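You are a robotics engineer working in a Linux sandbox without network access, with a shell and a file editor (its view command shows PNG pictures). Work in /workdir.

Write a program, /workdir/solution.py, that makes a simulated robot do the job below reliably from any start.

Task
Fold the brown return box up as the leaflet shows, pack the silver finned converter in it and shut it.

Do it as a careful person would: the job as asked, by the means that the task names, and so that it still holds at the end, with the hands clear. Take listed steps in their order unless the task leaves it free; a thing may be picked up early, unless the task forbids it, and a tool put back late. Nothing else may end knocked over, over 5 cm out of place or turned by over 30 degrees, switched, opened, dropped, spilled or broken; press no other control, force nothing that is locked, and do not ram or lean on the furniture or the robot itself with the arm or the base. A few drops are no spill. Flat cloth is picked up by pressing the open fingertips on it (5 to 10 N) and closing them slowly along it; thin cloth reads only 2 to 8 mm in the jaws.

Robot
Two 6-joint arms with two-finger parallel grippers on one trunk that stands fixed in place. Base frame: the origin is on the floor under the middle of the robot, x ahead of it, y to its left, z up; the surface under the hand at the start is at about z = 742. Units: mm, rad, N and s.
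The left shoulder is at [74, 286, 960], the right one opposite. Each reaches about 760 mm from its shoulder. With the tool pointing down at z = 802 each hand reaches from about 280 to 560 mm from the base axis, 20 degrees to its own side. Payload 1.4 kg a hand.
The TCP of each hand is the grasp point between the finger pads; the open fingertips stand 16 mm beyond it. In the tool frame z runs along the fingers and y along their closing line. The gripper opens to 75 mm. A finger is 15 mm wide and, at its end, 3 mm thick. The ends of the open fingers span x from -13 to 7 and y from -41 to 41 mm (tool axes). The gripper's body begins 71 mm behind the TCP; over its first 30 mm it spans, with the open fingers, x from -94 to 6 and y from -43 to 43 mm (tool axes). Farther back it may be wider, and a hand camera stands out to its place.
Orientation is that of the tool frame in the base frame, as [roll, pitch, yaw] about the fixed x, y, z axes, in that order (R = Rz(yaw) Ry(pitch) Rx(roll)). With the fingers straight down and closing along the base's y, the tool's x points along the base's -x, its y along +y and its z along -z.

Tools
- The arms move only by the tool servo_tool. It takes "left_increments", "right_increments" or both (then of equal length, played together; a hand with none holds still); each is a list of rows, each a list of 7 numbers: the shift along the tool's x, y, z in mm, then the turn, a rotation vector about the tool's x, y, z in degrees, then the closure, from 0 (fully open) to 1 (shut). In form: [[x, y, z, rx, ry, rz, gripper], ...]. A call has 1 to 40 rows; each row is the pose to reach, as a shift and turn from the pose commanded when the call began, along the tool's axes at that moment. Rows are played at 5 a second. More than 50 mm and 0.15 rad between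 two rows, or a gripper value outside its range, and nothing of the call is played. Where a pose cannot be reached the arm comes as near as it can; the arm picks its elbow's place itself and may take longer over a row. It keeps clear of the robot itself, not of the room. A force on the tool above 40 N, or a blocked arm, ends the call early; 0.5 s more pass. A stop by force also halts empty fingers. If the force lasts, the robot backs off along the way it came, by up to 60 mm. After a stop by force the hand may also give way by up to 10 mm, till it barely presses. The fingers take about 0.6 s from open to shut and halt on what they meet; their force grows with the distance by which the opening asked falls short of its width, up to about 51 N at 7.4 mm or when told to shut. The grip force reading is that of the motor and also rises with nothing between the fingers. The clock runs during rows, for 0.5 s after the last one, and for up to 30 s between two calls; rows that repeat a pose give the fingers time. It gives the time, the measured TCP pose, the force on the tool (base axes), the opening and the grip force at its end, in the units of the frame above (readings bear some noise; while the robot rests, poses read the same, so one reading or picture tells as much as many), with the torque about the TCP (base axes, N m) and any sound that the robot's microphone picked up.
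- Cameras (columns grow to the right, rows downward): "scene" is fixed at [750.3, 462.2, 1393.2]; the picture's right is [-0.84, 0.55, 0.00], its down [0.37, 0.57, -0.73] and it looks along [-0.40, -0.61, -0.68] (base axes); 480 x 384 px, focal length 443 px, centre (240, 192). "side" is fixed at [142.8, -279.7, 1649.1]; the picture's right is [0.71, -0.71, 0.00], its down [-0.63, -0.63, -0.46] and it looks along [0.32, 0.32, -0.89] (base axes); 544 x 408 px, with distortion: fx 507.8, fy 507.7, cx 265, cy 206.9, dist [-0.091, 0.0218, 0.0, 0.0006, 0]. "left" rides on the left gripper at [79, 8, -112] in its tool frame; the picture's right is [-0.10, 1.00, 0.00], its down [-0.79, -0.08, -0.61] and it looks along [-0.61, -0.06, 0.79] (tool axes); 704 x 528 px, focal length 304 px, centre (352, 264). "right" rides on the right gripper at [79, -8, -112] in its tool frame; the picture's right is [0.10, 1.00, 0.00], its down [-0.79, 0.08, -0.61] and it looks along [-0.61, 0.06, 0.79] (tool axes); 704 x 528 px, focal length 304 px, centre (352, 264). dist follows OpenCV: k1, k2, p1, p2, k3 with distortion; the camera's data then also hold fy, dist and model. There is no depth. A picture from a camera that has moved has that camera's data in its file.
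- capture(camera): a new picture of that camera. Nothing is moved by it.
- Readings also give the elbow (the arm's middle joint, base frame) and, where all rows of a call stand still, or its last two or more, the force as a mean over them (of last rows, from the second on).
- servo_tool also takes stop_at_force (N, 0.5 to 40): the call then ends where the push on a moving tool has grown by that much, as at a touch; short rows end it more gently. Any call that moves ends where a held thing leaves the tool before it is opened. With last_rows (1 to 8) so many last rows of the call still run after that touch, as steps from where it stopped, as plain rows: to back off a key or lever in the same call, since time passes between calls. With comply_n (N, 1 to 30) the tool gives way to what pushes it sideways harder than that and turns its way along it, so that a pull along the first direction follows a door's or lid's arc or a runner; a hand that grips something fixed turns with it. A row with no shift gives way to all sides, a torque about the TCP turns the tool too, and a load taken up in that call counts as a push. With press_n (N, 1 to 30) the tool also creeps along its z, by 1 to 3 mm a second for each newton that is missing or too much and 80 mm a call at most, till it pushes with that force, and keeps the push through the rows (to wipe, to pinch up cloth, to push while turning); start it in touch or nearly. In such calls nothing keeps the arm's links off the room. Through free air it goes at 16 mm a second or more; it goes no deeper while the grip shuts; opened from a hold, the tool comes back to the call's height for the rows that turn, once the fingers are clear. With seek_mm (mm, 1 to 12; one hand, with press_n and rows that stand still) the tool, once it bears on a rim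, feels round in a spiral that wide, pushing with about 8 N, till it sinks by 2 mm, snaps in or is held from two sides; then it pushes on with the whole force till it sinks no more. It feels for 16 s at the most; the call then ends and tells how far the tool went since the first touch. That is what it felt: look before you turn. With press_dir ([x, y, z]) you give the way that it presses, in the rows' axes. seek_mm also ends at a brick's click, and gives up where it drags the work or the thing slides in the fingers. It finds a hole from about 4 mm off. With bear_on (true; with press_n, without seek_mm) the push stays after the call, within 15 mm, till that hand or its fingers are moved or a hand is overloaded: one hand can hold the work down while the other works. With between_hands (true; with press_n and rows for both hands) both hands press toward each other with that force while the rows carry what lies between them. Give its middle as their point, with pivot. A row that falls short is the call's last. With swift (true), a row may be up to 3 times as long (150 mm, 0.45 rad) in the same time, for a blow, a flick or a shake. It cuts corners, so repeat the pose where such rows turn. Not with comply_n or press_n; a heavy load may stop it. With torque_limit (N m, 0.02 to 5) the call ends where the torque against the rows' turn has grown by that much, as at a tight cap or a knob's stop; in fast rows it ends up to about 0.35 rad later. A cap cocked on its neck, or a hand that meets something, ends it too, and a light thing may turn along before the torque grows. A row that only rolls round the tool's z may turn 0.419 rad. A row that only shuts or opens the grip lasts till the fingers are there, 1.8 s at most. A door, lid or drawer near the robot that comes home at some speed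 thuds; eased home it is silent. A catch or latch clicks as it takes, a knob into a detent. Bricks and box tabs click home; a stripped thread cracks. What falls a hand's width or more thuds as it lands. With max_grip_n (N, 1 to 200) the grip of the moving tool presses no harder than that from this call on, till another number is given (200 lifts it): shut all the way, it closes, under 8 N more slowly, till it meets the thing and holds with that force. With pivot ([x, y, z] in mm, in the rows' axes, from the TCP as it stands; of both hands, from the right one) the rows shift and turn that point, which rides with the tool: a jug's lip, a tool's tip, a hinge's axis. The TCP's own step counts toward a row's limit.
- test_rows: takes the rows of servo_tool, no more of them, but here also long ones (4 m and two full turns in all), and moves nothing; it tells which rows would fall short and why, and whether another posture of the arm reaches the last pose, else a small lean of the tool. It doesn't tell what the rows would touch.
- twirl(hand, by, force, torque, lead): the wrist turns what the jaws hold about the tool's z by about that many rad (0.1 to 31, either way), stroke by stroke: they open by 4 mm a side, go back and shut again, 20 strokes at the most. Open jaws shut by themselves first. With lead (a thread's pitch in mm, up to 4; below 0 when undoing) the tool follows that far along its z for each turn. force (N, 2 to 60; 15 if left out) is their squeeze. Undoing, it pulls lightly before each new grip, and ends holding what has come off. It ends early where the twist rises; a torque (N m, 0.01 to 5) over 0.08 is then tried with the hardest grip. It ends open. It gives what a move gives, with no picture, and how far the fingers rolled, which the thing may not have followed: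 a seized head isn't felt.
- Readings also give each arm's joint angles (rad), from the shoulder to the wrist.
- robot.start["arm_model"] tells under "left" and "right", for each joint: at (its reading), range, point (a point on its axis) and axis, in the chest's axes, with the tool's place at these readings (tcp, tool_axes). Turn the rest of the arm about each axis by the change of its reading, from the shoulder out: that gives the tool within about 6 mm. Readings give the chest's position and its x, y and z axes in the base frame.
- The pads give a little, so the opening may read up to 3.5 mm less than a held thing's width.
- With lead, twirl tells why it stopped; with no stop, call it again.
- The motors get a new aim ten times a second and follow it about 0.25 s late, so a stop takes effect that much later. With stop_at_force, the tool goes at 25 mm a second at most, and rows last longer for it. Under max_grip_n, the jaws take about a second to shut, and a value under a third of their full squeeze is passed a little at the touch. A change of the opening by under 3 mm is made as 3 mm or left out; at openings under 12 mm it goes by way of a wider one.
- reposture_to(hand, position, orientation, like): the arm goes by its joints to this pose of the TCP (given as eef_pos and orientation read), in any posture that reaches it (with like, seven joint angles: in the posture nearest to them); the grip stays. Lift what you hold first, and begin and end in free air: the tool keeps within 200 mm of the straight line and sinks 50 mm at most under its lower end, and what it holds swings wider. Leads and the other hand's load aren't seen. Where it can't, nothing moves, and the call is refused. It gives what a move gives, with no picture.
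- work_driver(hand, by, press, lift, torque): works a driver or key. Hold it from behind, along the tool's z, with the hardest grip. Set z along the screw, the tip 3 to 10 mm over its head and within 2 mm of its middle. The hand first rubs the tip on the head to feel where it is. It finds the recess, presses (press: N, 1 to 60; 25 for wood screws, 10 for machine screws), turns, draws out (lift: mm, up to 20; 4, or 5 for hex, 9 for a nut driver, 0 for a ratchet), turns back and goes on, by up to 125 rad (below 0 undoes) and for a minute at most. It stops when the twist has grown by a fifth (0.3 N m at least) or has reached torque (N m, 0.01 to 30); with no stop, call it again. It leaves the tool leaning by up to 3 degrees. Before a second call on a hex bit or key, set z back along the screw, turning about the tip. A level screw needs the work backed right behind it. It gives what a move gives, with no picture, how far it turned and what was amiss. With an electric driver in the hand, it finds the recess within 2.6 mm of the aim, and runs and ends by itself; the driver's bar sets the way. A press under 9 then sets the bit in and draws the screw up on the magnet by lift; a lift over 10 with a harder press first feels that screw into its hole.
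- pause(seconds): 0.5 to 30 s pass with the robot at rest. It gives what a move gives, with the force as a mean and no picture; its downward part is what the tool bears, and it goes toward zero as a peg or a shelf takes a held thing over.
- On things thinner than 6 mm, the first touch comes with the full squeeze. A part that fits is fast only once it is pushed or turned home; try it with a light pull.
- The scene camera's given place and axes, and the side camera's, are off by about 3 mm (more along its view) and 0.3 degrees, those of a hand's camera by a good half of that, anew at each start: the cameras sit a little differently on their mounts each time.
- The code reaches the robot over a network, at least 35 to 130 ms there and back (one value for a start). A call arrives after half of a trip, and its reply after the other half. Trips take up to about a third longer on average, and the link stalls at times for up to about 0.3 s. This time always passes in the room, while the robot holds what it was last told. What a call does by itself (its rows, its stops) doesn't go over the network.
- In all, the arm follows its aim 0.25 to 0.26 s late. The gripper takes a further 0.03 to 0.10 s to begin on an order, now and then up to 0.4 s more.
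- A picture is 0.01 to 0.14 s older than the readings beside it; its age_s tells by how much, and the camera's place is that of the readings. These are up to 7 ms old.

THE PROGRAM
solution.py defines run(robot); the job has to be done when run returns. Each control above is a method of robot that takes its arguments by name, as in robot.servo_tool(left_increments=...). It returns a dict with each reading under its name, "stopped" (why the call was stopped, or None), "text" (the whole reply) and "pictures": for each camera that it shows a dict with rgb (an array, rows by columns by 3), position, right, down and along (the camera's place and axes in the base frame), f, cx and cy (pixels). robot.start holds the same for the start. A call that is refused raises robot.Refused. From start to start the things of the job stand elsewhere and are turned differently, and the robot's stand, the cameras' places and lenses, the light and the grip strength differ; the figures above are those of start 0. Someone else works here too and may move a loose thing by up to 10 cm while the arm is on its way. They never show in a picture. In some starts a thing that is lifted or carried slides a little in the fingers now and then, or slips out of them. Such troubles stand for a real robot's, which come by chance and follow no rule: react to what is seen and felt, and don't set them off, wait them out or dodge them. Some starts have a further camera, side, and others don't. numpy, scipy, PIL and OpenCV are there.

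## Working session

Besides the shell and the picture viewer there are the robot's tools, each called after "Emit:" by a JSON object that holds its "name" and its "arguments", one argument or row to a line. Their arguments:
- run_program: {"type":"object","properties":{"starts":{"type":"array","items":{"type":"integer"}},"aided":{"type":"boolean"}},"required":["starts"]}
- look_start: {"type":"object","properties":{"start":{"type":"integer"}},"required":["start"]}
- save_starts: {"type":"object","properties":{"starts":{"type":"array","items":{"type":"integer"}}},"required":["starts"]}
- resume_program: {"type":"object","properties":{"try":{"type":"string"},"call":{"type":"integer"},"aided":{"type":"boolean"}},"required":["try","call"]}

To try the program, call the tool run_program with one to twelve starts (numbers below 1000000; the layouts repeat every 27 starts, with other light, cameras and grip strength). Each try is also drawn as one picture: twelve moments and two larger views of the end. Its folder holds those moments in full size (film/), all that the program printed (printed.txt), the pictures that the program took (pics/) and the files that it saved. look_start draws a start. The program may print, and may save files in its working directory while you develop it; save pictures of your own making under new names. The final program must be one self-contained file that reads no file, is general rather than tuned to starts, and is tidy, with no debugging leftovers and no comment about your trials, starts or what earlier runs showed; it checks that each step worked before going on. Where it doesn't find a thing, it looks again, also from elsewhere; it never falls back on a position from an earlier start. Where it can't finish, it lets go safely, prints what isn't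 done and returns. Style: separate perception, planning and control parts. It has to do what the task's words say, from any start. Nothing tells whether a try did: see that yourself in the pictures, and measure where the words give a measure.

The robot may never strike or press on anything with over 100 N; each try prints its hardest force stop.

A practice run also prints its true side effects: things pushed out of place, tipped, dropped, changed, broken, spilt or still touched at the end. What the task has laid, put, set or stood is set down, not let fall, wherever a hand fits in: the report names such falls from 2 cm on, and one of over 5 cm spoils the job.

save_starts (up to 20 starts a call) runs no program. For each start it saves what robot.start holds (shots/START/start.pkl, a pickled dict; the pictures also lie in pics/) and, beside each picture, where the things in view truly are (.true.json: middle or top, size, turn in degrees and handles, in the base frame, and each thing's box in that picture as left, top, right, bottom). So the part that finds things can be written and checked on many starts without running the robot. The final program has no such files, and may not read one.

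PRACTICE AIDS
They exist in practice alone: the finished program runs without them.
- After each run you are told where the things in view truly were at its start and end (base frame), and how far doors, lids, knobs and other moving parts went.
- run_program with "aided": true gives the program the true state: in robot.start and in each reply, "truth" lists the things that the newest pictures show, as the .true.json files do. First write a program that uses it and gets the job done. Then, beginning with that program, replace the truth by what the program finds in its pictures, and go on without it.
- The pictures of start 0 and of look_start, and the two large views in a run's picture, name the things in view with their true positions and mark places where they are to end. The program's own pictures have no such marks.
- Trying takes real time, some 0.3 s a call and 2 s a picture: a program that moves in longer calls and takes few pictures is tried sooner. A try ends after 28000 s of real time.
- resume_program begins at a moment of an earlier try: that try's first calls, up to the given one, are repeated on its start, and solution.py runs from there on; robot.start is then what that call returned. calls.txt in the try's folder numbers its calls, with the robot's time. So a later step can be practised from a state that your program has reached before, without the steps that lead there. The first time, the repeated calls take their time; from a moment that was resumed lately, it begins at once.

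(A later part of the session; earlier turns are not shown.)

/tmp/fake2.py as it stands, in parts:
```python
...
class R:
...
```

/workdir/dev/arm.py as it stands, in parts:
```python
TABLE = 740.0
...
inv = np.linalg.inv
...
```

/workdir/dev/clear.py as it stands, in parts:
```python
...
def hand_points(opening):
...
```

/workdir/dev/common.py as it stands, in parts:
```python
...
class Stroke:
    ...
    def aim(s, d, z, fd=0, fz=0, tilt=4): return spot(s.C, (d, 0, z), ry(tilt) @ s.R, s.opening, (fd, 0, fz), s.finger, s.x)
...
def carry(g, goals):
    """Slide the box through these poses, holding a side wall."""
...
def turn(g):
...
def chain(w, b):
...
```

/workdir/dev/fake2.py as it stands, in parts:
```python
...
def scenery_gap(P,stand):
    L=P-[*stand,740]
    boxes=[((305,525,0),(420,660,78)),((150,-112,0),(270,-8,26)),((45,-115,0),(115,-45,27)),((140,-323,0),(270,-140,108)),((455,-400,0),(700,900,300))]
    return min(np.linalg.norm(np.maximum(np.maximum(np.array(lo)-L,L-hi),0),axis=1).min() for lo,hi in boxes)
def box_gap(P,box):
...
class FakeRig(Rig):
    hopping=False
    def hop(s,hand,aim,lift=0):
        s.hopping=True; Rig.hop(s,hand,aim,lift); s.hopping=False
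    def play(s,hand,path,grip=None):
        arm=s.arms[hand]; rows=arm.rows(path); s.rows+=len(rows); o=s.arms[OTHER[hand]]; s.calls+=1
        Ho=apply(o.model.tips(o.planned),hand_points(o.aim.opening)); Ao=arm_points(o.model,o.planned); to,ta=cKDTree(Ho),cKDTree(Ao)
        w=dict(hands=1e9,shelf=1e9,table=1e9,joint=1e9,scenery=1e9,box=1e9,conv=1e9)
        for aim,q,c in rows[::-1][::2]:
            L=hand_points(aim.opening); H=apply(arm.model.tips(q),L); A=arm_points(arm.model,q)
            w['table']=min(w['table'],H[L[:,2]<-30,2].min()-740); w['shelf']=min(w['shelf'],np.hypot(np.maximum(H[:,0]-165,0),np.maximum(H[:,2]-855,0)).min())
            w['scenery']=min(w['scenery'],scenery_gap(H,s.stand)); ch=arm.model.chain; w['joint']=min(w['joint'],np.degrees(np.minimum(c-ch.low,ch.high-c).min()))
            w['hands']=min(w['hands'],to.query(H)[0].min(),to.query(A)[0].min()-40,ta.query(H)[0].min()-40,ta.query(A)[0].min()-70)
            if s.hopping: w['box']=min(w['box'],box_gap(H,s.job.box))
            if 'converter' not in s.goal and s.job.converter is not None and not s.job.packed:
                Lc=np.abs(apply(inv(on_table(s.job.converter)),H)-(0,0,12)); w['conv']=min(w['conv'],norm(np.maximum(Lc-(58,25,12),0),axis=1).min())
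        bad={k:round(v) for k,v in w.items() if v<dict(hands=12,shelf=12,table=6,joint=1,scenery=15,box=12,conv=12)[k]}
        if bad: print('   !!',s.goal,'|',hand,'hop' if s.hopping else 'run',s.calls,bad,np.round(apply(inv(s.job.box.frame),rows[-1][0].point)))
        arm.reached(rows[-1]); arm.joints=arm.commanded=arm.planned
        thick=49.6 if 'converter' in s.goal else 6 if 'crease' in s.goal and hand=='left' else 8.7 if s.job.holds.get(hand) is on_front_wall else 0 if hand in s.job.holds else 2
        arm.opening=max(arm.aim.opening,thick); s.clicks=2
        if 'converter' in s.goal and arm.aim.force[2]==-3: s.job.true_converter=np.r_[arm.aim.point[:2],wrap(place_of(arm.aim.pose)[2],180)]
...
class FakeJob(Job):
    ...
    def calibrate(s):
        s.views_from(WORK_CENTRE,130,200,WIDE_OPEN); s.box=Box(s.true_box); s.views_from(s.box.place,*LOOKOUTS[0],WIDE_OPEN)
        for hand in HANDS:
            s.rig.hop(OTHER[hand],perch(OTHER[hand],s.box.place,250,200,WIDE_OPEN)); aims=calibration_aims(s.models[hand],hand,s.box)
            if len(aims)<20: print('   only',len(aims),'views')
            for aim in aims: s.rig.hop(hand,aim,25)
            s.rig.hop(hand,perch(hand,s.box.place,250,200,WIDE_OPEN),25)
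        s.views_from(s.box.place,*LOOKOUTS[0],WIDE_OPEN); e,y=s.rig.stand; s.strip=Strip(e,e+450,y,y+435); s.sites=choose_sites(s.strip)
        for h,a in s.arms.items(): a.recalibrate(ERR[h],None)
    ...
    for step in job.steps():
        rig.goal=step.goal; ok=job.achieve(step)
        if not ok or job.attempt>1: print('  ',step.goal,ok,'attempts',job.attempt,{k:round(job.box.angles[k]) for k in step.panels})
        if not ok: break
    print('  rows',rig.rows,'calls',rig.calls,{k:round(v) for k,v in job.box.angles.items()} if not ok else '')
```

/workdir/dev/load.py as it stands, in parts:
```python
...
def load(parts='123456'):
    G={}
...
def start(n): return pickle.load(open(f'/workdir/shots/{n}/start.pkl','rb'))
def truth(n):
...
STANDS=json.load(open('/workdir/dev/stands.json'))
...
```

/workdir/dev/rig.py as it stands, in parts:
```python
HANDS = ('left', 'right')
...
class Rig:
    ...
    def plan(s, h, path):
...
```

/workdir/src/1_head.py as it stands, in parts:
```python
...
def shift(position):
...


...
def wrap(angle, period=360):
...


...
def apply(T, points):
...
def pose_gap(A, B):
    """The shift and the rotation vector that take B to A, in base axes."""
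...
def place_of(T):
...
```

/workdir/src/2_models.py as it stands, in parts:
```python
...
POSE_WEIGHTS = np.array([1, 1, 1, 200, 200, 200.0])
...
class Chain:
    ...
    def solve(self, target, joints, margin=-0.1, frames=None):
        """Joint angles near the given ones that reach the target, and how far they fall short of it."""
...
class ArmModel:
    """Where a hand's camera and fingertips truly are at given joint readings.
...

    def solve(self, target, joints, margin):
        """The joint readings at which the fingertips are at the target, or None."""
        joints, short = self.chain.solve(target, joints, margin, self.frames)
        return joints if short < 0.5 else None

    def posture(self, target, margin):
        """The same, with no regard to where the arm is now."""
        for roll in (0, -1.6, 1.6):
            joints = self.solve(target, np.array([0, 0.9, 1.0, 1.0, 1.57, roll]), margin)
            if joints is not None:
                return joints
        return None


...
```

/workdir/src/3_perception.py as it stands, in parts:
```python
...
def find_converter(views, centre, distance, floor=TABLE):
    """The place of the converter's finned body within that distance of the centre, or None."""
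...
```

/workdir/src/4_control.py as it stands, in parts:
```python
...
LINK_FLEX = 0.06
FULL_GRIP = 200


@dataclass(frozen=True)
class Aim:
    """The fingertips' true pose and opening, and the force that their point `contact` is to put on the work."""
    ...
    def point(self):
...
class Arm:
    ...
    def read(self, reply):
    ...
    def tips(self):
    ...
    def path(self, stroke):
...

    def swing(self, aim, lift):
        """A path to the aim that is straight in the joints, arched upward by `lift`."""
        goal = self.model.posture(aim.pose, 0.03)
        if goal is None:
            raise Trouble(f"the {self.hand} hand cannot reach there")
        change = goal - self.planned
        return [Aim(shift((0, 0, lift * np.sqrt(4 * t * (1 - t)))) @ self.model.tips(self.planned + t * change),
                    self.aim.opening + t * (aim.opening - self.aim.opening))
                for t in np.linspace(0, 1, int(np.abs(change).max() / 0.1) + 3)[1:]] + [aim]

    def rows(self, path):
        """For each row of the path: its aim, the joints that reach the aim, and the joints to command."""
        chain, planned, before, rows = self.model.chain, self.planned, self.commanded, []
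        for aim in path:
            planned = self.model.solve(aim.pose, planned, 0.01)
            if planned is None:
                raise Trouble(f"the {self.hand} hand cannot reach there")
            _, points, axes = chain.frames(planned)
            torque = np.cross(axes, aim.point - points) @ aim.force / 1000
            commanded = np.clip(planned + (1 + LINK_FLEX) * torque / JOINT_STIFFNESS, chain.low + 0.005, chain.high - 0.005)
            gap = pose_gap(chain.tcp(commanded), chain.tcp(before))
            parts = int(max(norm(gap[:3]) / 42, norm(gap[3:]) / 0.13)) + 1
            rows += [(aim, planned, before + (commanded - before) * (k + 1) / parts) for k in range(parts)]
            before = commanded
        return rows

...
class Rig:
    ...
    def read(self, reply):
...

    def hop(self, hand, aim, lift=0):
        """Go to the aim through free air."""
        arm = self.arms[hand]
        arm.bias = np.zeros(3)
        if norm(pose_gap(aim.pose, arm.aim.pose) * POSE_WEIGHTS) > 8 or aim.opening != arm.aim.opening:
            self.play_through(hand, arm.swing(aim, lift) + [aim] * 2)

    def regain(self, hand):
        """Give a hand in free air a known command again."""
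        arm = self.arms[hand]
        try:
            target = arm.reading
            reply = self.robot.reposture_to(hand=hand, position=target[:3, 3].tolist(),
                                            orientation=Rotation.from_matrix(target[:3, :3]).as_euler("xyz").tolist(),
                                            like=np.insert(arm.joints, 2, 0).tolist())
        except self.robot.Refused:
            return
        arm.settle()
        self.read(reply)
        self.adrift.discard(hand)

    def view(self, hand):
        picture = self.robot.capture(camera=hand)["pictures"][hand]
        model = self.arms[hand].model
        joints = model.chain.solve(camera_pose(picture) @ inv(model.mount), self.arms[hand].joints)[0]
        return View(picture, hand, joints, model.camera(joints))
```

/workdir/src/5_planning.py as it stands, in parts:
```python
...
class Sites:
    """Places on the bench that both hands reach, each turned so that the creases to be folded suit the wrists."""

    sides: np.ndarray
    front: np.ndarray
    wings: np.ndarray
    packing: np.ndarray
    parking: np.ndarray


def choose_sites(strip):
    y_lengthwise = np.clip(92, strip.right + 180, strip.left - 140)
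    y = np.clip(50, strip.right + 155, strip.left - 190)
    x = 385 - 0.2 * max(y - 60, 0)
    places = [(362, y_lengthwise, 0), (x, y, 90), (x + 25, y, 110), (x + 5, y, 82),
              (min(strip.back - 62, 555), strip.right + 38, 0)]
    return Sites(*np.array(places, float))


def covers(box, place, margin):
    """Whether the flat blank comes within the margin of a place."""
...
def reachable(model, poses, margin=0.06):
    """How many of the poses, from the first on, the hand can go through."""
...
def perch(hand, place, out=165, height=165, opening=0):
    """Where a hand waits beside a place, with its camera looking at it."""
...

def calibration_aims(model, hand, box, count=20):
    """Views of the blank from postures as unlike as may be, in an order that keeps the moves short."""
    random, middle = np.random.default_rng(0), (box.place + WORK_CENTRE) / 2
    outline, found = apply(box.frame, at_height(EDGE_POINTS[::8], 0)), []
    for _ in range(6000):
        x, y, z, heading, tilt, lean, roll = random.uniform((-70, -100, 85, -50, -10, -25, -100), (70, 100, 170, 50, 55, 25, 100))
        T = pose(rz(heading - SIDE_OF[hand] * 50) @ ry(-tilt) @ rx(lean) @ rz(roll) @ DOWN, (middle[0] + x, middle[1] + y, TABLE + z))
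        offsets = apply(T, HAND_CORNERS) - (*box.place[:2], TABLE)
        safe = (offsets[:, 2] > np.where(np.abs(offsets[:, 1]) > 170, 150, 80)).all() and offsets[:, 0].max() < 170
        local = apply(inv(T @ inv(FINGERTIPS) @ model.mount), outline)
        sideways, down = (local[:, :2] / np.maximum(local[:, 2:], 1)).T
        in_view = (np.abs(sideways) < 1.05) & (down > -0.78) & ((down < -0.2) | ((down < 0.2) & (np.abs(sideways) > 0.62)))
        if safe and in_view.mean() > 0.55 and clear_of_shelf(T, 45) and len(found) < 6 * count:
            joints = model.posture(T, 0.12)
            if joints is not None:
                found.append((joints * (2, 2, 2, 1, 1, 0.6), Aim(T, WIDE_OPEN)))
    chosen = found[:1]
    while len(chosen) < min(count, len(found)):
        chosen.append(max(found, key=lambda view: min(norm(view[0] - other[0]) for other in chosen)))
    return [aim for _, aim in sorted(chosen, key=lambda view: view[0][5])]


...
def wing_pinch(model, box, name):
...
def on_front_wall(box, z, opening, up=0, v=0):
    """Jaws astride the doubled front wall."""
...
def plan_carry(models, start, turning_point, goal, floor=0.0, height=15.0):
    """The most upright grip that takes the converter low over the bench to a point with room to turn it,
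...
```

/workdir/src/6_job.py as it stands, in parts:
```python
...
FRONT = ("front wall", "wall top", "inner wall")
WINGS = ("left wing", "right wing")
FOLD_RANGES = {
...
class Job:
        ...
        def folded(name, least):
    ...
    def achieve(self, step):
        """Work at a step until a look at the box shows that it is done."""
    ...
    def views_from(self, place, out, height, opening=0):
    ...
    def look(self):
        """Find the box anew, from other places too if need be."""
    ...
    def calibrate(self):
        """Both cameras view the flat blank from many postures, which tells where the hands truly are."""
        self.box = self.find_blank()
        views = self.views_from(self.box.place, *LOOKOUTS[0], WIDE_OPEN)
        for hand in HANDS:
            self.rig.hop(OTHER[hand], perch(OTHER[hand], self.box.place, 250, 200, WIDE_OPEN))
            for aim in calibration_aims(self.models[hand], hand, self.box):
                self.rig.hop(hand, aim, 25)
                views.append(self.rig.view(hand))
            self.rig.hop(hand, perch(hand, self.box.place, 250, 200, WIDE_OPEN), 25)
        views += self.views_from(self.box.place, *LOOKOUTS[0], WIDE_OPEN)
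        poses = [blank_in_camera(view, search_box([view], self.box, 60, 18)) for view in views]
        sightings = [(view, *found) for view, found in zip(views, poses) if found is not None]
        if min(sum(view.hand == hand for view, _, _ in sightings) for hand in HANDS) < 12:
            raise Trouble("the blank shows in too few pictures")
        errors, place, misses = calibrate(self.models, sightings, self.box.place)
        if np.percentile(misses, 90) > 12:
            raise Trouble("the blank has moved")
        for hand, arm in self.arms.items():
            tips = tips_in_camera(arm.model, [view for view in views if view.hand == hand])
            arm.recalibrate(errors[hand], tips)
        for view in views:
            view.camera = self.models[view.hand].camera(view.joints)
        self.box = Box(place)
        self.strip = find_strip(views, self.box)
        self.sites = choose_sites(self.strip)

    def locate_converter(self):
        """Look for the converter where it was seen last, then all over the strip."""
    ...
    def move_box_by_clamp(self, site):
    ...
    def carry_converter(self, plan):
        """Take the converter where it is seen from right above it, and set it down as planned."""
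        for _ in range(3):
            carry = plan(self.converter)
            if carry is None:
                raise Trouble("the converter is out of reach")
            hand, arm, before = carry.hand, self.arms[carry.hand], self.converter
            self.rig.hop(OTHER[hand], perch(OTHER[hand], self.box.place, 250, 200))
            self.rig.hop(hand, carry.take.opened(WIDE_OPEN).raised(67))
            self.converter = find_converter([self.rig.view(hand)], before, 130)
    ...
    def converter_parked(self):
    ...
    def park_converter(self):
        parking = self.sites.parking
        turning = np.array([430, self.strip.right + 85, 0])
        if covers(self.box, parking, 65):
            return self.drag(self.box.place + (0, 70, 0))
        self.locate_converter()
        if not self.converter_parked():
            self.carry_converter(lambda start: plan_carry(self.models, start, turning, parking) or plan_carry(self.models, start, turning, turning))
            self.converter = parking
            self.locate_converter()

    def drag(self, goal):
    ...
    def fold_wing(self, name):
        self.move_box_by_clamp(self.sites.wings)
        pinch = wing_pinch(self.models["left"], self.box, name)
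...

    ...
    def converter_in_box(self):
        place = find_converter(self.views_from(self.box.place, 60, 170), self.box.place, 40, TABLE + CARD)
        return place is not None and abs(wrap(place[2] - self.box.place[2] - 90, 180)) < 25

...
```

```bash
cd /workdir; cat > /tmp/t3.py <<'E'
import sys; sys.path.insert(0,'/workdir/dev')
from load import *
G=load(); globals().update(G)
exec(open('/workdir/dev/clear.py').read().split('def arm_points')[0])
S=start(1); M={h:ArmModel(S,h) for h in HANDS}
def shelf(aim):
    H=apply(aim.pose,hand_points(aim.opening)); return np.hypot(np.maximum(H[:,0]-165,0),np.maximum(H[:,2]-855,0)).min()
for y in (-20,50,105):
  for x in (400,420,440,460):
    out=[]
    for yaw in (90,100,110,120):
        b=Box(np.array([x,y,yaw])).folded({'back wall':43})
        ok=reachable(M['right'],[on_front_wall(b,z,0).pose for z in (14,80)])==2
        r=[]
        for name in WINGS:
            try:
                p=wing_pinch(M['left'],b,name); aims=[a for st in p.take+p.turn+p.let_go for a in st.aims]
                first=p.turn[0].aims[0]; r.append('%d-%d s%d'%(p.angle-5*(len(p.turn[0].aims)-1),p.angle,min(map(shelf,aims))))
            except Trouble: r.append('X')
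        out.append('%d%s: %-28s'%(yaw,' ' if ok else '!',' / '.join(r)))
    print(x,y,' | '.join(out))
E
python3 /tmp/t3.py
```

```text
400 -20 90 : 35-160 s9 / X                | 100 : 35-160 s0 / X                | 110 : 35-160 s0 / 0-160 s105       | 120 : 35-160 s0 / 0-160 s86       
420 -20 90 : 35-160 s28 / X               | 100 : 35-160 s10 / X               | 110 : 35-160 s0 / 0-160 s125       | 120 : 35-160 s0 / 0-160 s106      
440 -20 90 : 35-160 s43 / X               | 100 : 35-160 s27 / X               | 110 : 35-160 s17 / 45-160 s145     | 120 : 35-160 s13 / 0-160 s125     
460 -20 90 : 35-160 s61 / X               | 100 : 35-160 s42 / X               | 110!: 35-160 s32 / X               | 120!: 35-160 s29 / 0-160 s141     
400 50 90 : 35-160 s9 / X                | 100 : 35-160 s0 / X                | 110 : 35-160 s0 / 25-160 s105      | 120 : 35-160 s0 / 0-160 s86       
420 50 90 : 35-160 s28 / X               | 100 : 35-160 s10 / X               | 110!: 35-160 s0 / 40-160 s125      | 120!: 35-160 s0 / 0-160 s106      
440 50 90!: 40-160 s51 / X               | 100!: 35-160 s27 / X               | 110!: 35-160 s17 / 50-160 s145     | 120!: 35-160 s13 / 0-160 s125     
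460 50 90!: 40-160 s68 / X               | 100!: 35-160 s42 / X               | 110!: 35-160 s32 / X               | 120!: 35-160 s29 / 0-160 s141     
400 105 90!: X / X                        | 100!: 40-160 s0 / X                | 110!: 35-160 s0 / 40-155 s110      | 120!: 35-160 s0 / 0-160 s86       
420 105 90!: X / X                        | 100!: 35-160 s10 / X               | 110!: 35-160 s0 / 50-155 s130      | 120!: 35-160 s0 / 0-160 s106      
440 105 90!: X / X                        | 100!: 35-160 s27 / X               | 110!: 35-160 s17 / X               | 120!: 35-160 s13 / 20-160 s125    
460 105 90!: X / X                        | 100!: 35-160 s42 / X               | 110!: 35-160 s32 / X               | 120!: 35-160 s29 / 35-160 s141    
```

```bash
cd /workdir; cat > dev/sub.py <<'E'
def sub(p,a,b,n=1):
    p=p if p.startswith('/') else '/workdir/src/'+p; s=open(p).read(); assert s.count(a)>=1,(p,a); assert n==0 or s.count(a)==1,('ambiguous',p,a); open(p,'w').write(s.replace(a,b))
E
python3 - <<'E'
import sys; sys.path.insert(0,'/workdir/dev')
from sub import sub
sub('5_planning.py','''    wings: np.ndarray
''','''    right_wing: np.ndarray
    left_wing: np.ndarray
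''')
sub('5_planning.py','''    places = [(362, y_lengthwise, 0), (x, y, 90), (x + 25, y, 110), (x + 5, y, 82),
''','''    y_wings = np.clip(-10, strip.right + 110, strip.left - 190)
    places = [(362, y_lengthwise, 0), (x, y, 90), (395, y_wings, 120), (425, y_wings, 92), (x + 5, y, 82),
''')
sub('6_job.py','WINGS = ("left wing", "right wing")','WINGS = ("right wing", "left wing")')
sub('6_job.py','self.move_box_by_clamp(self.sites.wings)','self.move_box_by_clamp(self.sites.left_wing if name == "left wing" else self.sites.right_wing)')
sub('6_job.py','find_converter(self.views_from(self.box.place, 60, 170), self.box.place, 40, TABLE + CARD)','find_converter(self.look(), self.box.place, 40, TABLE + CARD)')
E
(python3 dev/fake2.py 0 2 4 6 8 9 12 > /tmp/f1.txt 2>&1 & python3 dev/fake2.py 14 20 21 22 25 26 > /tmp/f2.txt 2>&1; wait); cat /tmp/f1.txt /tmp/f2.txt
```

```text
start 0 [200, -250]
   !! put the converter out of the way | right run 67 {'scenery': 11} [  -3. -237.    4.]
   put the converter out of the way True attempts 2 {}
   turn the box crosswise True attempts 2 {}
   fold in the left back ear True attempts 2 {'left back ear': 88}
Trying to fold in the right back ear: the left hand cannot reach there.
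Drawing back the left hand: the left hand cannot reach there.
Drawing back the left hand: the left hand cannot reach there.
Drawing back the left hand: the left hand cannot reach there.
Trying to fold in the right back ear: the left hand cannot reach there.
Drawing back the left hand: the left hand cannot reach there.
Drawing back the left hand: the left hand cannot reach there.
Drawing back the left hand: the left hand cannot reach there.
Trying to fold in the right back ear: the left hand cannot reach there.
Drawing back the left hand: the left hand cannot reach there.
Drawing back the left hand: the left hand cannot reach there.
Drawing back the left hand: the left hand cannot reach there.
Trying to fold in the right back ear: the left hand cannot reach there.
Drawing back the left hand: the left hand cannot reach there.
Drawing back the left hand: the left hand cannot reach there.
Drawing back the left hand: the left hand cannot reach there.
   fold in the right back ear False attempts 3 {'right back ear': -70}
  rows 3070 calls 301 {'base': 0, 'left side': 88, 'right side': 88, 'left front ear': 90, 'right front ear': 90, 'left back ear': 88, 'right back ear': -70, 'front wall': 89, 'wall top': 81, 'inner wall': 98, 'back wall': 0, 'lid': 0, 'left wing': 0, 'right wing': 0, 'flap': 0}
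start 2 [250, -150]
   !! put the converter out of the way | right run 58 {'scenery': 13} [  15. -223.    4.]
   turn the box crosswise True attempts 2 {}
   fold in the left back ear True attempts 2 {'left back ear': 88}
  rows 3668 calls 334 
start 4 [150, -100]
   !! find the blank and calibrate the arms on it | left hop 16 {'hands': -16} [-106.  -92.  129.]
   !! find the blank and calibrate the arms on it | left hop 26 {'joint': 1} [ 87. 235. 200.]
   !! put the converter out of the way | right run 60 {'scenery': 0} [  57. -273.   19.]
   !! put the converter out of the way | right run 61 {'scenery': 0} [  57. -273.   19.]
   !! put the converter out of the way | right run 62 {'scenery': 0} [  57. -273.    4.]
   !! put the converter out of the way | right run 63 {'scenery': 0} [  57. -273.    4.]
   !! put the converter out of the way | right run 64 {'scenery': 0} [  57. -273.   74.]
   !! put the converter out of the way | right run 65 {'scenery': 0} [  57. -273.   74.]
   !! put the converter out of the way | right run 66 {'scenery': 0} [  57. -273.   74.]
   !! put the converter out of the way | right run 67 {'scenery': 2} [  42. -267.  123.]
   turn the box crosswise True attempts 2 {}
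   !! lift the front wall | right run 173 {'scenery': 15} [-136.   12.    1.]
   !! crease the front wall's top | right run 181 {'scenery': 0} [-94.  12.  48.]
   !! fold in the left back ear | right run 210 {'conv': 10} [-35. -10.  51.]
   !! fold in the left back ear | right run 211 {'scenery': 12, 'conv': 0} [-35. -10.  40.]
   fold in the left back ear True attempts 2 {'left back ear': 88}
   !! raise the back wall | right run 230 {'scenery': 12, 'conv': 0} [-35. -10.  40.]
   !! raise the back wall | right run 231 {'scenery': 12, 'conv': 0} [-35. -10.  40.]
   !! raise the back wall | right run 232 {'scenery': 15, 'conv': 9} [-77. -10. 105.]
   !! raise the back wall | left run 240 {'scenery': 7} [232.   0.  18.]
   !! raise the back wall | left run 241 {'scenery': 11} [171.   0.  46.]
   !! crease the right wing | left run 267 {'scenery': 10} [ 110. -105.   65.]
   !! crease the right wing | left run 268 {'scenery': 14} [108. -73.  68.]
   !! fold the flap | right run 286 {'scenery': 8} [-35. -10.  40.]
   !! pack the converter | right run 293 {'scenery': 8} [-35. -10.  40.]
   !! pack the converter | right run 294 {'scenery': 8} [-35. -10.  40.]
   !! pack the converter | right run 295 {'scenery': 13} [-77. -10. 105.]
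   !! pack the converter | right hop 301 {'scenery': 0} [ -94. -169.   71.]
   !! pack the converter | right run 302 {'scenery': 0} [ -94. -169.   71.]
   !! pack the converter | right run 303 {'scenery': 0} [ -94. -169.   39.]
   !! pack the converter | right run 304 {'scenery': 0} [ -94. -169.    4.]
   !! pack the converter | right run 305 {'scenery': 0} [ -94. -169.    4.]
   !! pack the converter | right run 306 {'scenery': 0} [ 2. -3. 52.]
   !! shut the lid | right run 315 {'scenery': 8} [-35. -10.  40.]
   !! shut the lid | right run 320 {'scenery': 12} [-80.   0.  52.]
   !! shut the lid | right run 330 {'scenery': 10} [-31. -10.  41.]
   !! shut the lid | right run 332 {'scenery': 10} [-31. -10.  91.]
  rows 3686 calls 334 
start 6 [300, -100]
   !! find the blank and calibrate the arms on it | left hop 8 {'hands': -2} [  -8. -137.  159.]
Trying to find the blank and calibrate the arms on it: the right hand cannot reach there.
   !! find the blank and calibrate the arms on it | left hop 40 {'hands': -2} [  -8. -137.  159.]
Trying to find the blank and calibrate the arms on it: the right hand cannot reach there.
   !! find the blank and calibrate the arms on it | left hop 72 {'hands': -2} [  -8. -137.  159.]
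Trying to find the blank and calibrate the arms on it: the right hand cannot reach there.
   !! find the blank and calibrate the arms on it | left hop 104 {'hands': -2} [  -8. -137.  159.]
Trying to find the blank and calibrate the arms on it: the right hand cannot reach there.
   find the blank and calibrate the arms on it False attempts 3 {}
  rows 1716 calls 128 {'base': 0, 'left side': 0, 'right side': 0, 'left front ear': 0, 'right front ear': 0, 'left back ear': 0, 'right back ear': 0, 'front wall': 0, 'wall top': 0, 'inner wall': 0, 'back wall': 0, 'lid': 0, 'left wing': 0, 'right wing': 0, 'flap': 0}
start 8 [150, -150]
Trying to find the blank and calibrate the arms on it: the right hand cannot reach there.
Trying to find the blank and calibrate the arms on it: the right hand cannot reach there.
Trying to find the blank and calibrate the arms on it: the right hand cannot reach there.
Trying to find the blank and calibrate the arms on it: the right hand cannot reach there.
   find the blank and calibrate the arms on it False attempts 3 {}
  rows 1766 calls 148 {'base': 0, 'left side': 0, 'right side': 0, 'left front ear': 0, 'right front ear': 0, 'left back ear': 0, 'right back ear': 0, 'front wall': 0, 'wall top': 0, 'inner wall': 0, 'back wall': 0, 'lid': 0, 'left wing': 0, 'right wing': 0, 'flap': 0}
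start 9 [250, -150]
   turn the box crosswise True attempts 2 {}
   fold in the left back ear True attempts 2 {'left back ear': 88}
  rows 3649 calls 334 
start 12 [150, -100]
   !! find the blank and calibrate the arms on it | left hop 20 {'hands': 10} [-72. -72. 165.]
Trying to put the converter out of the way: the converter is out of reach.
Trying to put the converter out of the way: the converter is out of reach.
Trying to put the converter out of the way: the converter is out of reach.
Trying to put the converter out of the way: the converter is out of reach.
Trying to put the converter out of the way: the converter is out of reach.
Trying to put the converter out of the way: the converter is out of reach.
Trying to put the converter out of the way: the converter is out of reach.
   put the converter out of the way False attempts 6 {}
  rows 831 calls 79 {'base': 0, 'left side': 0, 'right side': 0, 'left front ear': 0, 'right front ear': 0, 'left back ear': 0, 'right back ear': 0, 'front wall': 0, 'wall top': 0, 'inner wall': 0, 'back wall': 0, 'lid': 0, 'left wing': 0, 'right wing': 0, 'flap': 0}
start 14 [150, -100]
Trying to find the blank and calibrate the arms on it: the right hand cannot reach there.
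   !! find the blank and calibrate the arms on it | right hop 32 {'hands': 11} [-110. -153.  200.]
Trying to find the blank and calibrate the arms on it: the right hand cannot reach there.
   !! find the blank and calibrate the arms on it | right hop 62 {'hands': 11} [-110. -153.  200.]
Trying to find the blank and calibrate the arms on it: the right hand cannot reach there.
   !! find the blank and calibrate the arms on it | right hop 92 {'hands': 11} [-110. -153.  200.]
Trying to find the blank and calibrate the arms on it: the right hand cannot reach there.
   find the blank and calibrate the arms on it False attempts 3 {}
  rows 1573 calls 120 {'base': 0, 'left side': 0, 'right side': 0, 'left front ear': 0, 'right front ear': 0, 'left back ear': 0, 'right back ear': 0, 'front wall': 0, 'wall top': 0, 'inner wall': 0, 'back wall': 0, 'lid': 0, 'left wing': 0, 'right wing': 0, 'flap': 0}
start 20 [150, -150]
   !! find the blank and calibrate the arms on it | left hop 23 {'hands': 2} [115. -49. 109.]
   !! find the blank and calibrate the arms on it | left hop 24 {'hands': 1} [ 32. -99. 162.]
Trying to put the converter out of the way: the converter is out of reach.
Trying to put the converter out of the way: the converter is out of reach.
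Trying to put the converter out of the way: the converter is out of reach.
Trying to put the converter out of the way: the converter is out of reach.
Trying to put the converter out of the way: the converter is out of reach.
Trying to put the converter out of the way: the converter is out of reach.
Trying to put the converter out of the way: the converter is out of reach.
   put the converter out of the way False attempts 6 {}
  rows 871 calls 79 {'base': 0, 'left side': 0, 'right side': 0, 'left front ear': 0, 'right front ear': 0, 'left back ear': 0, 'right back ear': 0, 'front wall': 0, 'wall top': 0, 'inner wall': 0, 'back wall': 0, 'lid': 0, 'left wing': 0, 'right wing': 0, 'flap': 0}
start 21 [150, -100]
   !! put the converter out of the way | right run 60 {'scenery': 0} [ 286. -182.   19.]
   !! put the converter out of the way | right run 61 {'scenery': 0} [ 286. -182.   19.]
   !! put the converter out of the way | right run 62 {'scenery': 0} [ 286. -182.    4.]
   !! put the converter out of the way | right run 63 {'scenery': 0} [ 286. -182.    4.]
   !! put the converter out of the way | right run 64 {'scenery': 0} [ 286. -182.   74.]
   !! put the converter out of the way | right run 65 {'scenery': 0} [ 286. -182.   74.]
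   !! put the converter out of the way | right run 66 {'scenery': 0} [ 286. -182.   74.]
   !! put the converter out of the way | right run 67 {'scenery': 0} [ 270. -183.  123.]
   turn the box crosswise True attempts 2 {}
   !! lift the front wall | right run 173 {'scenery': 15} [-136.   12.    1.]
   !! crease the front wall's top | right run 181 {'scenery': 0} [-94.  12.  48.]
   !! fold in the left back ear | right run 210 {'conv': 10} [-35. -10.  51.]
   !! fold in the left back ear | right run 211 {'scenery': 12, 'conv': 0} [-35. -10.  40.]
   fold in the left back ear True attempts 2 {'left back ear': 88}
   !! raise the back wall | right run 230 {'scenery': 12, 'conv': 0} [-35. -10.  40.]
   !! raise the back wall | right run 231 {'scenery': 12, 'conv': 0} [-35. -10.  40.]
   !! raise the back wall | right run 232 {'scenery': 15, 'conv': 5} [-77. -10. 105.]
   !! raise the back wall | left run 240 {'scenery': 7} [232.   0.  18.]
   !! raise the back wall | left run 241 {'scenery': 11} [171.   0.  46.]
   !! crease the right wing | left run 267 {'scenery': 10} [ 110. -105.   65.]
   !! crease the right wing | left run 268 {'scenery': 14} [108. -73.  68.]
   !! fold the flap | right run 286 {'scenery': 8} [-35. -10.  40.]
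   !! pack the converter | right run 293 {'scenery': 8} [-35. -10.  40.]
   !! pack the converter | right run 294 {'scenery': 8} [-35. -10.  40.]
   !! pack the converter | right run 295 {'scenery': 13} [-77. -10. 105.]
   !! pack the converter | right hop 301 {'scenery': 0} [ -94. -169.   71.]
   !! pack the converter | right run 302 {'scenery': 0} [ -94. -169.   71.]
   !! pack the converter | right run 303 {'scenery': 0} [ -94. -169.   39.]
   !! pack the converter | right run 304 {'scenery': 0} [ -94. -169.    4.]
   !! pack the converter | right run 305 {'scenery': 0} [ -94. -169.    4.]
   !! pack the converter | right run 306 {'scenery': 0} [ 2. -3. 52.]
   !! shut the lid | right run 315 {'scenery': 8} [-35. -10.  40.]
   !! shut the lid | right run 320 {'scenery': 12} [-80.   0.  52.]
   !! shut the lid | right run 330 {'scenery': 10} [-31. -10.  41.]
   !! shut the lid | right run 332 {'scenery': 10} [-31. -10.  91.]
  rows 3653 calls 334 
start 22 [150, -100]
   !! find the blank and calibrate the arms on it | left hop 22 {'hands': 6} [ -26. -133.  132.]
   !! find the blank and calibrate the arms on it | left hop 24 {'hands': 3} [ 38. -58. 161.]
   !! find the blank and calibrate the arms on it | left hop 25 {'hands': 10} [-28. -43. 135.]
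   !! put the converter out of the way | right run 60 {'scenery': 0} [ 231. -247.   19.]
   !! put the converter out of the way | right run 61 {'scenery': 0} [ 231. -247.   19.]
   !! put the converter out of the way | right run 62 {'scenery': 0} [ 231. -247.    4.]
   !! put the converter out of the way | right run 63 {'scenery': 0} [ 231. -247.    4.]
   !! put the converter out of the way | right run 64 {'scenery': 0} [ 231. -247.   74.]
   !! put the converter out of the way | right run 65 {'scenery': 0} [ 231. -247.   74.]
   !! put the converter out of the way | right run 66 {'scenery': 0} [ 231. -247.   74.]
   !! put the converter out of the way | right run 67 {'scenery': 2} [ 215. -248.  123.]
   turn the box crosswise True attempts 2 {}
   !! lift the front wall | right run 173 {'scenery': 15} [-136.   12.    1.]
   !! crease the front wall's top | right run 181 {'scenery': 0} [-94.  12.  48.]
   !! fold in the left back ear | right run 210 {'conv': 10} [-35. -10.  51.]
   !! fold in the left back ear | right run 211 {'scenery': 12, 'conv': 0} [-35. -10.  40.]
   fold in the left back ear True attempts 2 {'left back ear': 88}
   !! raise the back wall | right run 230 {'scenery': 12, 'conv': 0} [-35. -10.  40.]
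   !! raise the back wall | right run 231 {'scenery': 12, 'conv': 0} [-35. -10.  40.]
   !! raise the back wall | right run 232 {'scenery': 15, 'conv': 5} [-77. -10. 105.]
   !! raise the back wall | left run 240 {'scenery': 7} [232.   0.  18.]
   !! raise the back wall | left run 241 {'scenery': 11} [171.   0.  46.]
   !! crease the right wing | left run 267 {'scenery': 10} [ 110. -105.   65.]
   !! crease the right wing | left run 268 {'scenery': 14} [108. -73.  68.]
   !! fold the flap | right run 286 {'scenery': 8} [-35. -10.  40.]
   !! pack the converter | right run 293 {'scenery': 8} [-35. -10.  40.]
   !! pack the converter | right run 294 {'scenery': 8} [-35. -10.  40.]
   !! pack the converter | right run 295 {'scenery': 13} [-77. -10. 105.]
   !! pack the converter | right hop 301 {'scenery': 0} [ -94. -169.   71.]
   !! pack the converter | right run 302 {'scenery': 0} [ -94. -169.   71.]
   !! pack the converter | right run 303 {'scenery': 0} [ -94. -169.   39.]
   !! pack the converter | right run 304 {'scenery': 0} [ -94. -169.    4.]
   !! pack the converter | right run 305 {'scenery': 0} [ -94. -169.    4.]
   !! pack the converter | right run 306 {'scenery': 0} [ 2. -3. 52.]
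   !! shut the lid | right run 315 {'scenery': 8} [-35. -10.  40.]
   !! shut the lid | right run 320 {'scenery': 12} [-80.   0.  52.]
   !! shut the lid | right run 330 {'scenery': 10} [-31. -10.  41.]
   !! shut the lid | right run 332 {'scenery': 10} [-31. -10.  91.]
  rows 3668 calls 334 
start 25 [250, -200]
   put the converter out of the way True attempts 2 {}
   turn the box crosswise True attempts 2 {}
   fold in the left back ear True attempts 2 {'left back ear': 88}
  rows 3786 calls 343 
start 26 [150, -50]
   !! find the blank and calibrate the arms on it | left hop 21 {'hands': 12} [  53. -137.  152.]
   !! find the blank and calibrate the arms on it | left hop 25 {'hands': 1} [ 106. -106.  149.]
Trying to find the blank and calibrate the arms on it: the left hand cannot reach there.
   !! find the blank and calibrate the arms on it | left hop 26 {'hands': 1} [-26.  -6. 200.]
   !! find the blank and calibrate the arms on it | left hop 46 {'hands': 12} [  53. -137.  152.]
   !! find the blank and calibrate the arms on it | left hop 50 {'hands': 1} [ 106. -106.  149.]
Trying to find the blank and calibrate the arms on it: the left hand cannot reach there.
   !! find the blank and calibrate the arms on it | left hop 51 {'hands': 1} [-26.  -6. 200.]
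   !! find the blank and calibrate the arms on it | left hop 71 {'hands': 12} [  53. -137.  152.]
   !! find the blank and calibrate the arms on it | left hop 75 {'hands': 1} [ 106. -106.  149.]
Trying to find the blank and calibrate the arms on it: the left hand cannot reach there.
   !! find the blank and calibrate the arms on it | left hop 76 {'hands': 1} [-26.  -6. 200.]
   !! find the blank and calibrate the arms on it | left hop 96 {'hands': 12} [  53. -137.  152.]
   !! find the blank and calibrate the arms on it | left hop 100 {'hands': 1} [ 106. -106.  149.]
Trying to find the blank and calibrate the arms on it: the left hand cannot reach there.
   find the blank and calibrate the arms on it False attempts 3 {}
  rows 1232 calls 100 {'base': 0, 'left side': 0, 'right side': 0, 'left front ear': 0, 'right front ear': 0, 'left back ear': 0, 'right back ear': 0, 'front wall': 0, 'wall top': 0, 'inner wall': 0, 'back wall': 0, 'lid': 0, 'left wing': 0, 'right wing': 0, 'flap': 0}
```

```bash
cd /workdir; python3 - <<'E'
import cv2,numpy as np
ims=[cv2.imread(f'/workdir/shots/{n}/pics/000_scene.png') for n in (4,26,12,0)]
ims=[cv2.resize(i,(640,512)) for i in ims]
cv2.imwrite('v/m1.png',np.vstack([np.hstack(ims[:2]),np.hstack(ims[2:])]))
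E
python3 - <<'E'
import sys; sys.path.insert(0,'/workdir/dev')
from load import *
for n in (4,26):
    print(n,STANDS[str(n)])
    for k,e in truth(n).items():
        if 'return box' not in k: print('  ',k,e.get('centre'),e.get('size'),e.get('yaw'))
E
```

```text
4 [150, -100]
   silver finned converter [461.0, -16.0, 752.0] [102.0, 50.0, 24.0] 141.0
   new fan [345.0, -509.0, 754.0] [69.0, 60.0, 25.0] -86.0
   blue charger [355.0, -335.0, 795.0] [176.0, 108.0, 108.0] -90.0
   grey finger guard [230.0, -385.0, 746.0] [60.0, 60.0, 9.0] -92.0
   white dust filter [230.0, -285.0, 747.0] [60.0, 60.0, 10.0] -87.0
   black test lead [344.0, 473.0, 744.0] None None
26 [150, -50]
   silver finned converter [383.0, 12.0, 752.0] [102.0, 50.0, 24.0] -143.0
   blue charger [355.0, -285.0, 795.0] [176.0, 108.0, 108.0] -90.0
   new fan [345.0, -459.0, 754.0] [69.0, 60.0, 25.0] -86.0
   grey finger guard [230.0, -335.0, 746.0] [60.0, 60.0, 9.0] -92.0
   white dust filter [230.0, -235.0, 747.0] [60.0, 60.0, 10.0] -87.0
```

View /workdir/v/m1.png

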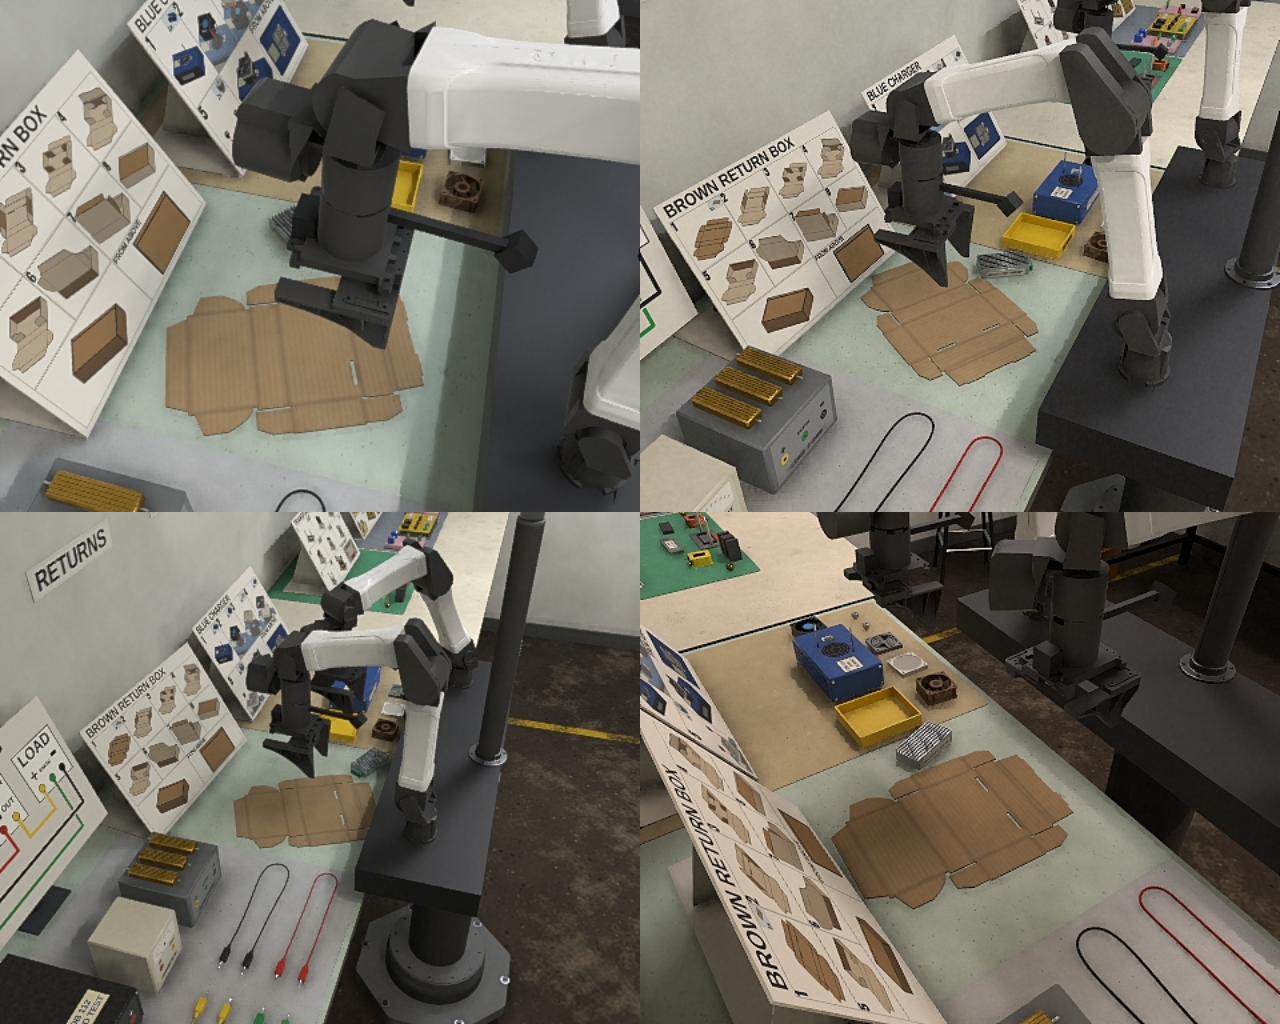

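```bash
cd /workdir; python3 - <<'E'
import sys; sys.path.insert(0,'/workdir/dev')
from load import *
P=start(4)['pictures']['scene']; R=np.array([P['right'],P['down'],P['along']]).T; o=np.array(P['position'])
h,w=P['rgb'].shape[:2]
ray=lambda u,v:R@np.array([(u*w/640-P['cx'])/P['f'],(v*h/512-P['cy'])/P['f'],1])
d=ray(205,205); b=o+d*(740-o[2])/d[2]; d=ray(82,52); t=o+d*(b[1]-o[1])/d[1]; print(b,t)
from sub import sub
sub('2_models.py','''        """The joint readings at which the fingertips are at the target, or None."""
        joints, short = self.chain.solve(target, joints, margin, self.frames)
        return joints if short < 0.5 else None''','''        """The joint readings at which the fingertips are at the target, or None."""
        joints, short = self.chain.solve(target, joints, margin, self.frames)
        return joints if short < tolerance else None''')
sub('2_models.py','def solve(self, target, joints, margin):','def solve(self, target, joints, margin, tolerance=0.5):')
sub('2_models.py','''    def posture(self, target, margin):
        """The same, with no regard to where the arm is now."""
        for roll in (0, -1.6, 1.6):
            joints = self.solve(target, np.array([0, 0.9, 1.0, 1.0, 1.57, roll]), margin)''','''    def posture(self, target, margin, tolerance=0.5):
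        """The same, with no regard to where the arm is now."""
        for roll in (0, -1.6, 1.6):
            joints = self.solve(target, np.array([0, 0.9, 1.0, 1.0, 1.57, roll]), margin, tolerance)''')
sub('4_control.py','''    def swing(self, aim, lift):
        """A path to the aim that is straight in the joints, arched upward by `lift`."""
        goal = self.model.posture(aim.pose, 0.03)''','''    def swing(self, aim):
        """A path to the aim that is straight in the joints."""
        goal = self.model.posture(aim.pose, 0.03, NEAR_ENOUGH)''')
sub('4_control.py','''        return [Aim(shift((0, 0, lift * np.sqrt(4 * t * (1 - t)))) @ self.model.tips(self.planned + t * change),
                    self.aim.opening + t * (aim.opening - self.aim.opening))
                for t in np.linspace(0, 1, int(np.abs(change).max() / 0.1) + 3)[1:]] + [aim]''','''        return [Aim(self.model.tips(self.planned + t * change), self.aim.opening + t * (aim.opening - self.aim.opening))
                for t in np.linspace(0, 1, int(np.abs(change).max() / 0.1) + 3)[1:]] + [aim] * 2''')
sub('4_control.py','planned = self.model.solve(aim.pose, planned, 0.01)','planned = self.model.solve(aim.pose, planned, 0.02, NEAR_ENOUGH)')
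sub('4_control.py','FULL_GRIP = 200\n','FULL_GRIP = 200\nNEAR_ENOUGH = 25\n')
sub('4_control.py','def hop(self, hand, aim, lift=0):','def hop(self, hand, aim):')
sub('4_control.py','arm.swing(aim, lift) + [aim] * 2','arm.swing(aim)')
sub('5_planning.py','''    y = np.clip(50, strip.right + 155, strip.left - 190)
    x = 385 - 0.2 * max(y - 60, 0)
''','''    y = np.clip(50, strip.right + 172, strip.left - 190)
    x_parking = min(strip.back - 62, 565)
    x = min(385 - 0.2 * max(y - 50, 0), x_parking - 180)
''')
sub('5_planning.py','(x + 5, y, 82),\n              (min(strip.back - 62, 555), strip.right + 38, 0)]','(x + 5, y, 82),\n              (x_parking, strip.right + 38, 0)]')
sub('5_planning.py','''def calibration_aims(''','''def aside(hand, place):
    """Where a hand waits while the other one needs all the room."""
    return perch(hand, (0, place[1]), 310, 220)


def calibration_aims(''')
s=open('src/6_job.py').read()
s=s.replace('perch(OTHER[hand], self.box.place, 250, 200, WIDE_OPEN)','aside(OTHER[hand], self.box.place)').replace('perch(OTHER[hand], self.box.place, 250, 200)','aside(OTHER[hand], self.box.place)')
s=s.replace('self.rig.hop(hand, aim, 25)','self.rig.hop(hand, aim)').replace('perch(hand, self.box.place, 250, 200, WIDE_OPEN), 25)','perch(hand, self.box.place))')
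s=s.replace('''        parking = self.sites.parking
        turning = np.array([430, self.strip.right + 85, 0])
        if covers(self.box, parking, 65):
            return self.drag(self.box.place + (0, 70, 0))
        self.locate_converter()
        if not self.converter_parked():
            self.carry_converter(lambda start: plan_carry(self.models, start, turning, parking) or plan_carry(self.models, start, turning, turning))
            self.converter = parking
            self.locate_converter()
''','''        def plan(start):
            turning = (min(start[0] + 85, 430), self.strip.right + 85, 45)
            return plan_carry(self.models, start, turning, self.sites.parking) or plan_carry(self.models, start, turning, turning)

        if covers(self.box, self.sites.parking, 45):
            return self.drag(self.box.place + (0, 70, 0))
        self.locate_converter()
        if not self.converter_parked():
            self.carry_converter(plan)
            self.locate_converter()
''')
s=s.replace('''6, 2)))
        except Trouble:
            if arm.opening > 40''','''6, 2)))
            self.converter = np.r_[carry.put.point[:2], wrap(place_of(carry.put.pose)[2], 180)]
        except Trouble:
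            if arm.opening > 40''')
open('src/6_job.py','w').write(s)
s=open('dev/fake2.py').read()
s=s.replace("perch(OTHER[hand],s.box.place,250,200,WIDE_OPEN)","aside(OTHER[hand],s.box.place)").replace("s.rig.hop(hand,aim,25)","s.rig.hop(hand,aim)").replace("perch(hand,s.box.place,250,200,WIDE_OPEN),25)","perch(hand,s.box.place))")
s=s.replace("def hop(s,hand,aim,lift=0):","def hop(s,hand,aim):").replace("Rig.hop(s,hand,aim,lift)","Rig.hop(s,hand,aim)")
s=s.replace(",((455,-400,0),(700,900,300))]\n    return min(np.linalg.norm(np.maximum(np.maximum(np.array(lo)-L,L-hi),0),axis=1).min() for lo,hi in boxes)","]\n    return min(((450+.55*L[:,2]-L[:,0])*.87).min(),min(np.linalg.norm(np.maximum(np.maximum(np.array(lo)-L,L-hi),0),axis=1).min() for lo,hi in boxes))")
s=s.replace("""        if bad: print('   !!',s.goal,'|',hand,'hop' if s.hopping else 'run',s.calls,bad,np.round(apply(inv(s.job.box.frame),rows[-1][0].point)))""","""        short=max(norm(pose_gap(a.pose,arm.model.tips(q))*POSE_WEIGHTS) for a,q,c in rows)
        if short>4: bad['short']=-round(short)
        for k,v in bad.items(): s.bad[k]=min(s.bad.get(k,(1e9,)),(v,hand[0]+('hop' if s.hopping else 'run'),np.round(apply(inv(s.job.box.frame),rows[-1][0].point)).astype(int).tolist()))""")
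s=s.replace("rig.goal=step.goal; ok=job.achieve(step)","rig.goal=step.goal; rig.bad={}; ok=job.achieve(step)\n        if rig.bad: print('   !!',step.goal[:28],rig.bad)").replace("if not ok or job.attempt>1","if not ok or job.attempt>2")
s=s.replace("    print('  rows',rig.rows,'calls',rig.calls,{k:round(v) for k,v in job.box.angles.items()} if not ok else '')\n","").replace("hands=12,shelf=12,table=6,joint=1,scenery=15,box=12,conv=12","hands=12,shelf=12,table=6,joint=0,scenery=10,box=12,conv=10")
open('dev/fake2.py','w').write(s)
E
(python3 dev/fake2.py 0 1 2 4 6 8 9 > /tmp/f1.txt 2>&1 & python3 dev/fake2.py 12 14 20 22 23 25 26 > /tmp/f2.txt 2>&1; wait); cat /tmp/f1.txt /tmp/f2.txt | uniq | cut -c1-200 | head -90
```

```text
[638.40691033 -51.16489262 740.        ] [781.12495704 -51.16489262 999.71178706]
start 0 [200, -250]
Trying to fold in the right back ear: the left hand cannot reach there.
Drawing back the left hand: the left hand cannot reach there.
Trying to fold in the right back ear: the left hand cannot reach there.
Drawing back the left hand: the left hand cannot reach there.
Trying to fold in the right back ear: the left hand cannot reach there.
Drawing back the left hand: the left hand cannot reach there.
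Trying to fold in the right back ear: the left hand cannot reach there.
Drawing back the left hand: the left hand cannot reach there.
   fold in the right back ear False attempts 3 {'right back ear': -70}
start 1 [200, -200]
   !! put the converter out of the {'short': (-7, 'rrun', [113, -286, 124])}
start 2 [250, -150]
start 4 [150, -100]
Trying to find the blank and calibrate the arms on it: the left hand cannot reach there.
   find the blank and calibrate the arms on it False attempts 3 {}
start 6 [300, -100]
Trying to put the converter out of the way: the left hand cannot reach there.
   put the converter out of the way False attempts 6 {}
start 8 [150, -150]
   !! find the blank and calibrate {'short': (-6, 'lhop', [-6, 316, 220])}
   !! put the converter out of the {'short': (-6, 'lhop', [-6, 316, 220])}
Trying to turn the box crosswise: the left hand cannot reach there.
   !! turn the box crosswise {'short': (-20, 'lrun', [90, -53, 105])}
   turn the box crosswise False attempts 5 {}
start 9 [250, -150]
start 12 [150, -100]
   !! find the blank and calibrate {'short': (-21, 'lhop', [124, 284, 220])}
   !! put the converter out of the {'short': (-21, 'lhop', [124, 284, 220])}
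   !! crease the front wall's top {'scenery': (0, 'rrun', [-94, 12, 48])}
   !! raise the back wall {'scenery': (8, 'lrun', [232, 0, 18])}
start 14 [150, -100]
   !! find the blank and calibrate {'short': (-6, 'lhop', [61, 318, 220])}
   !! put the converter out of the {'scenery': (8, 'lrun', [-228, -78, 4]), 'short': (-6, 'lhop', [61, 318, 220])}
   !! crease the front wall's top {'scenery': (0, 'rrun', [-94, 12, 48])}
   !! raise the back wall {'scenery': (8, 'lrun', [232, 0, 18])}
start 20 [150, -150]
Drawing back the right hand: the right hand cannot reach there.
Trying to turn the box crosswise: the left hand cannot reach there.
   !! turn the box crosswise {'short': (-20, 'lrun', [90, -53, 105])}
   turn the box crosswise False attempts 5 {}
start 22 [150, -100]
Trying to find the blank and calibrate the arms on it: the left hand cannot reach there.
   find the blank and calibrate the arms on it False attempts 3 {}
start 23 [200, -100]
   !! find the blank and calibrate {'short': (-6, 'lhop', [-13, 311, 220])}
   !! put the converter out of the {'short': (-6, 'lhop', [-13, 311, 220])}
Trying to turn the box crosswise: the left hand cannot reach there.
   !! turn the box crosswise {'short': (-15, 'lrun', [114, -20, 105])}
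   turn the box crosswise False attempts 5 {}
start 25 [250, -200]
   !! put the converter out of the {'short': (-7, 'rrun', [201, -133, 124])}
start 26 [150, -50]
Trying to find the blank and calibrate the arms on it: the left hand cannot reach there.
   find the blank and calibrate the arms on it False attempts 3 {}
```

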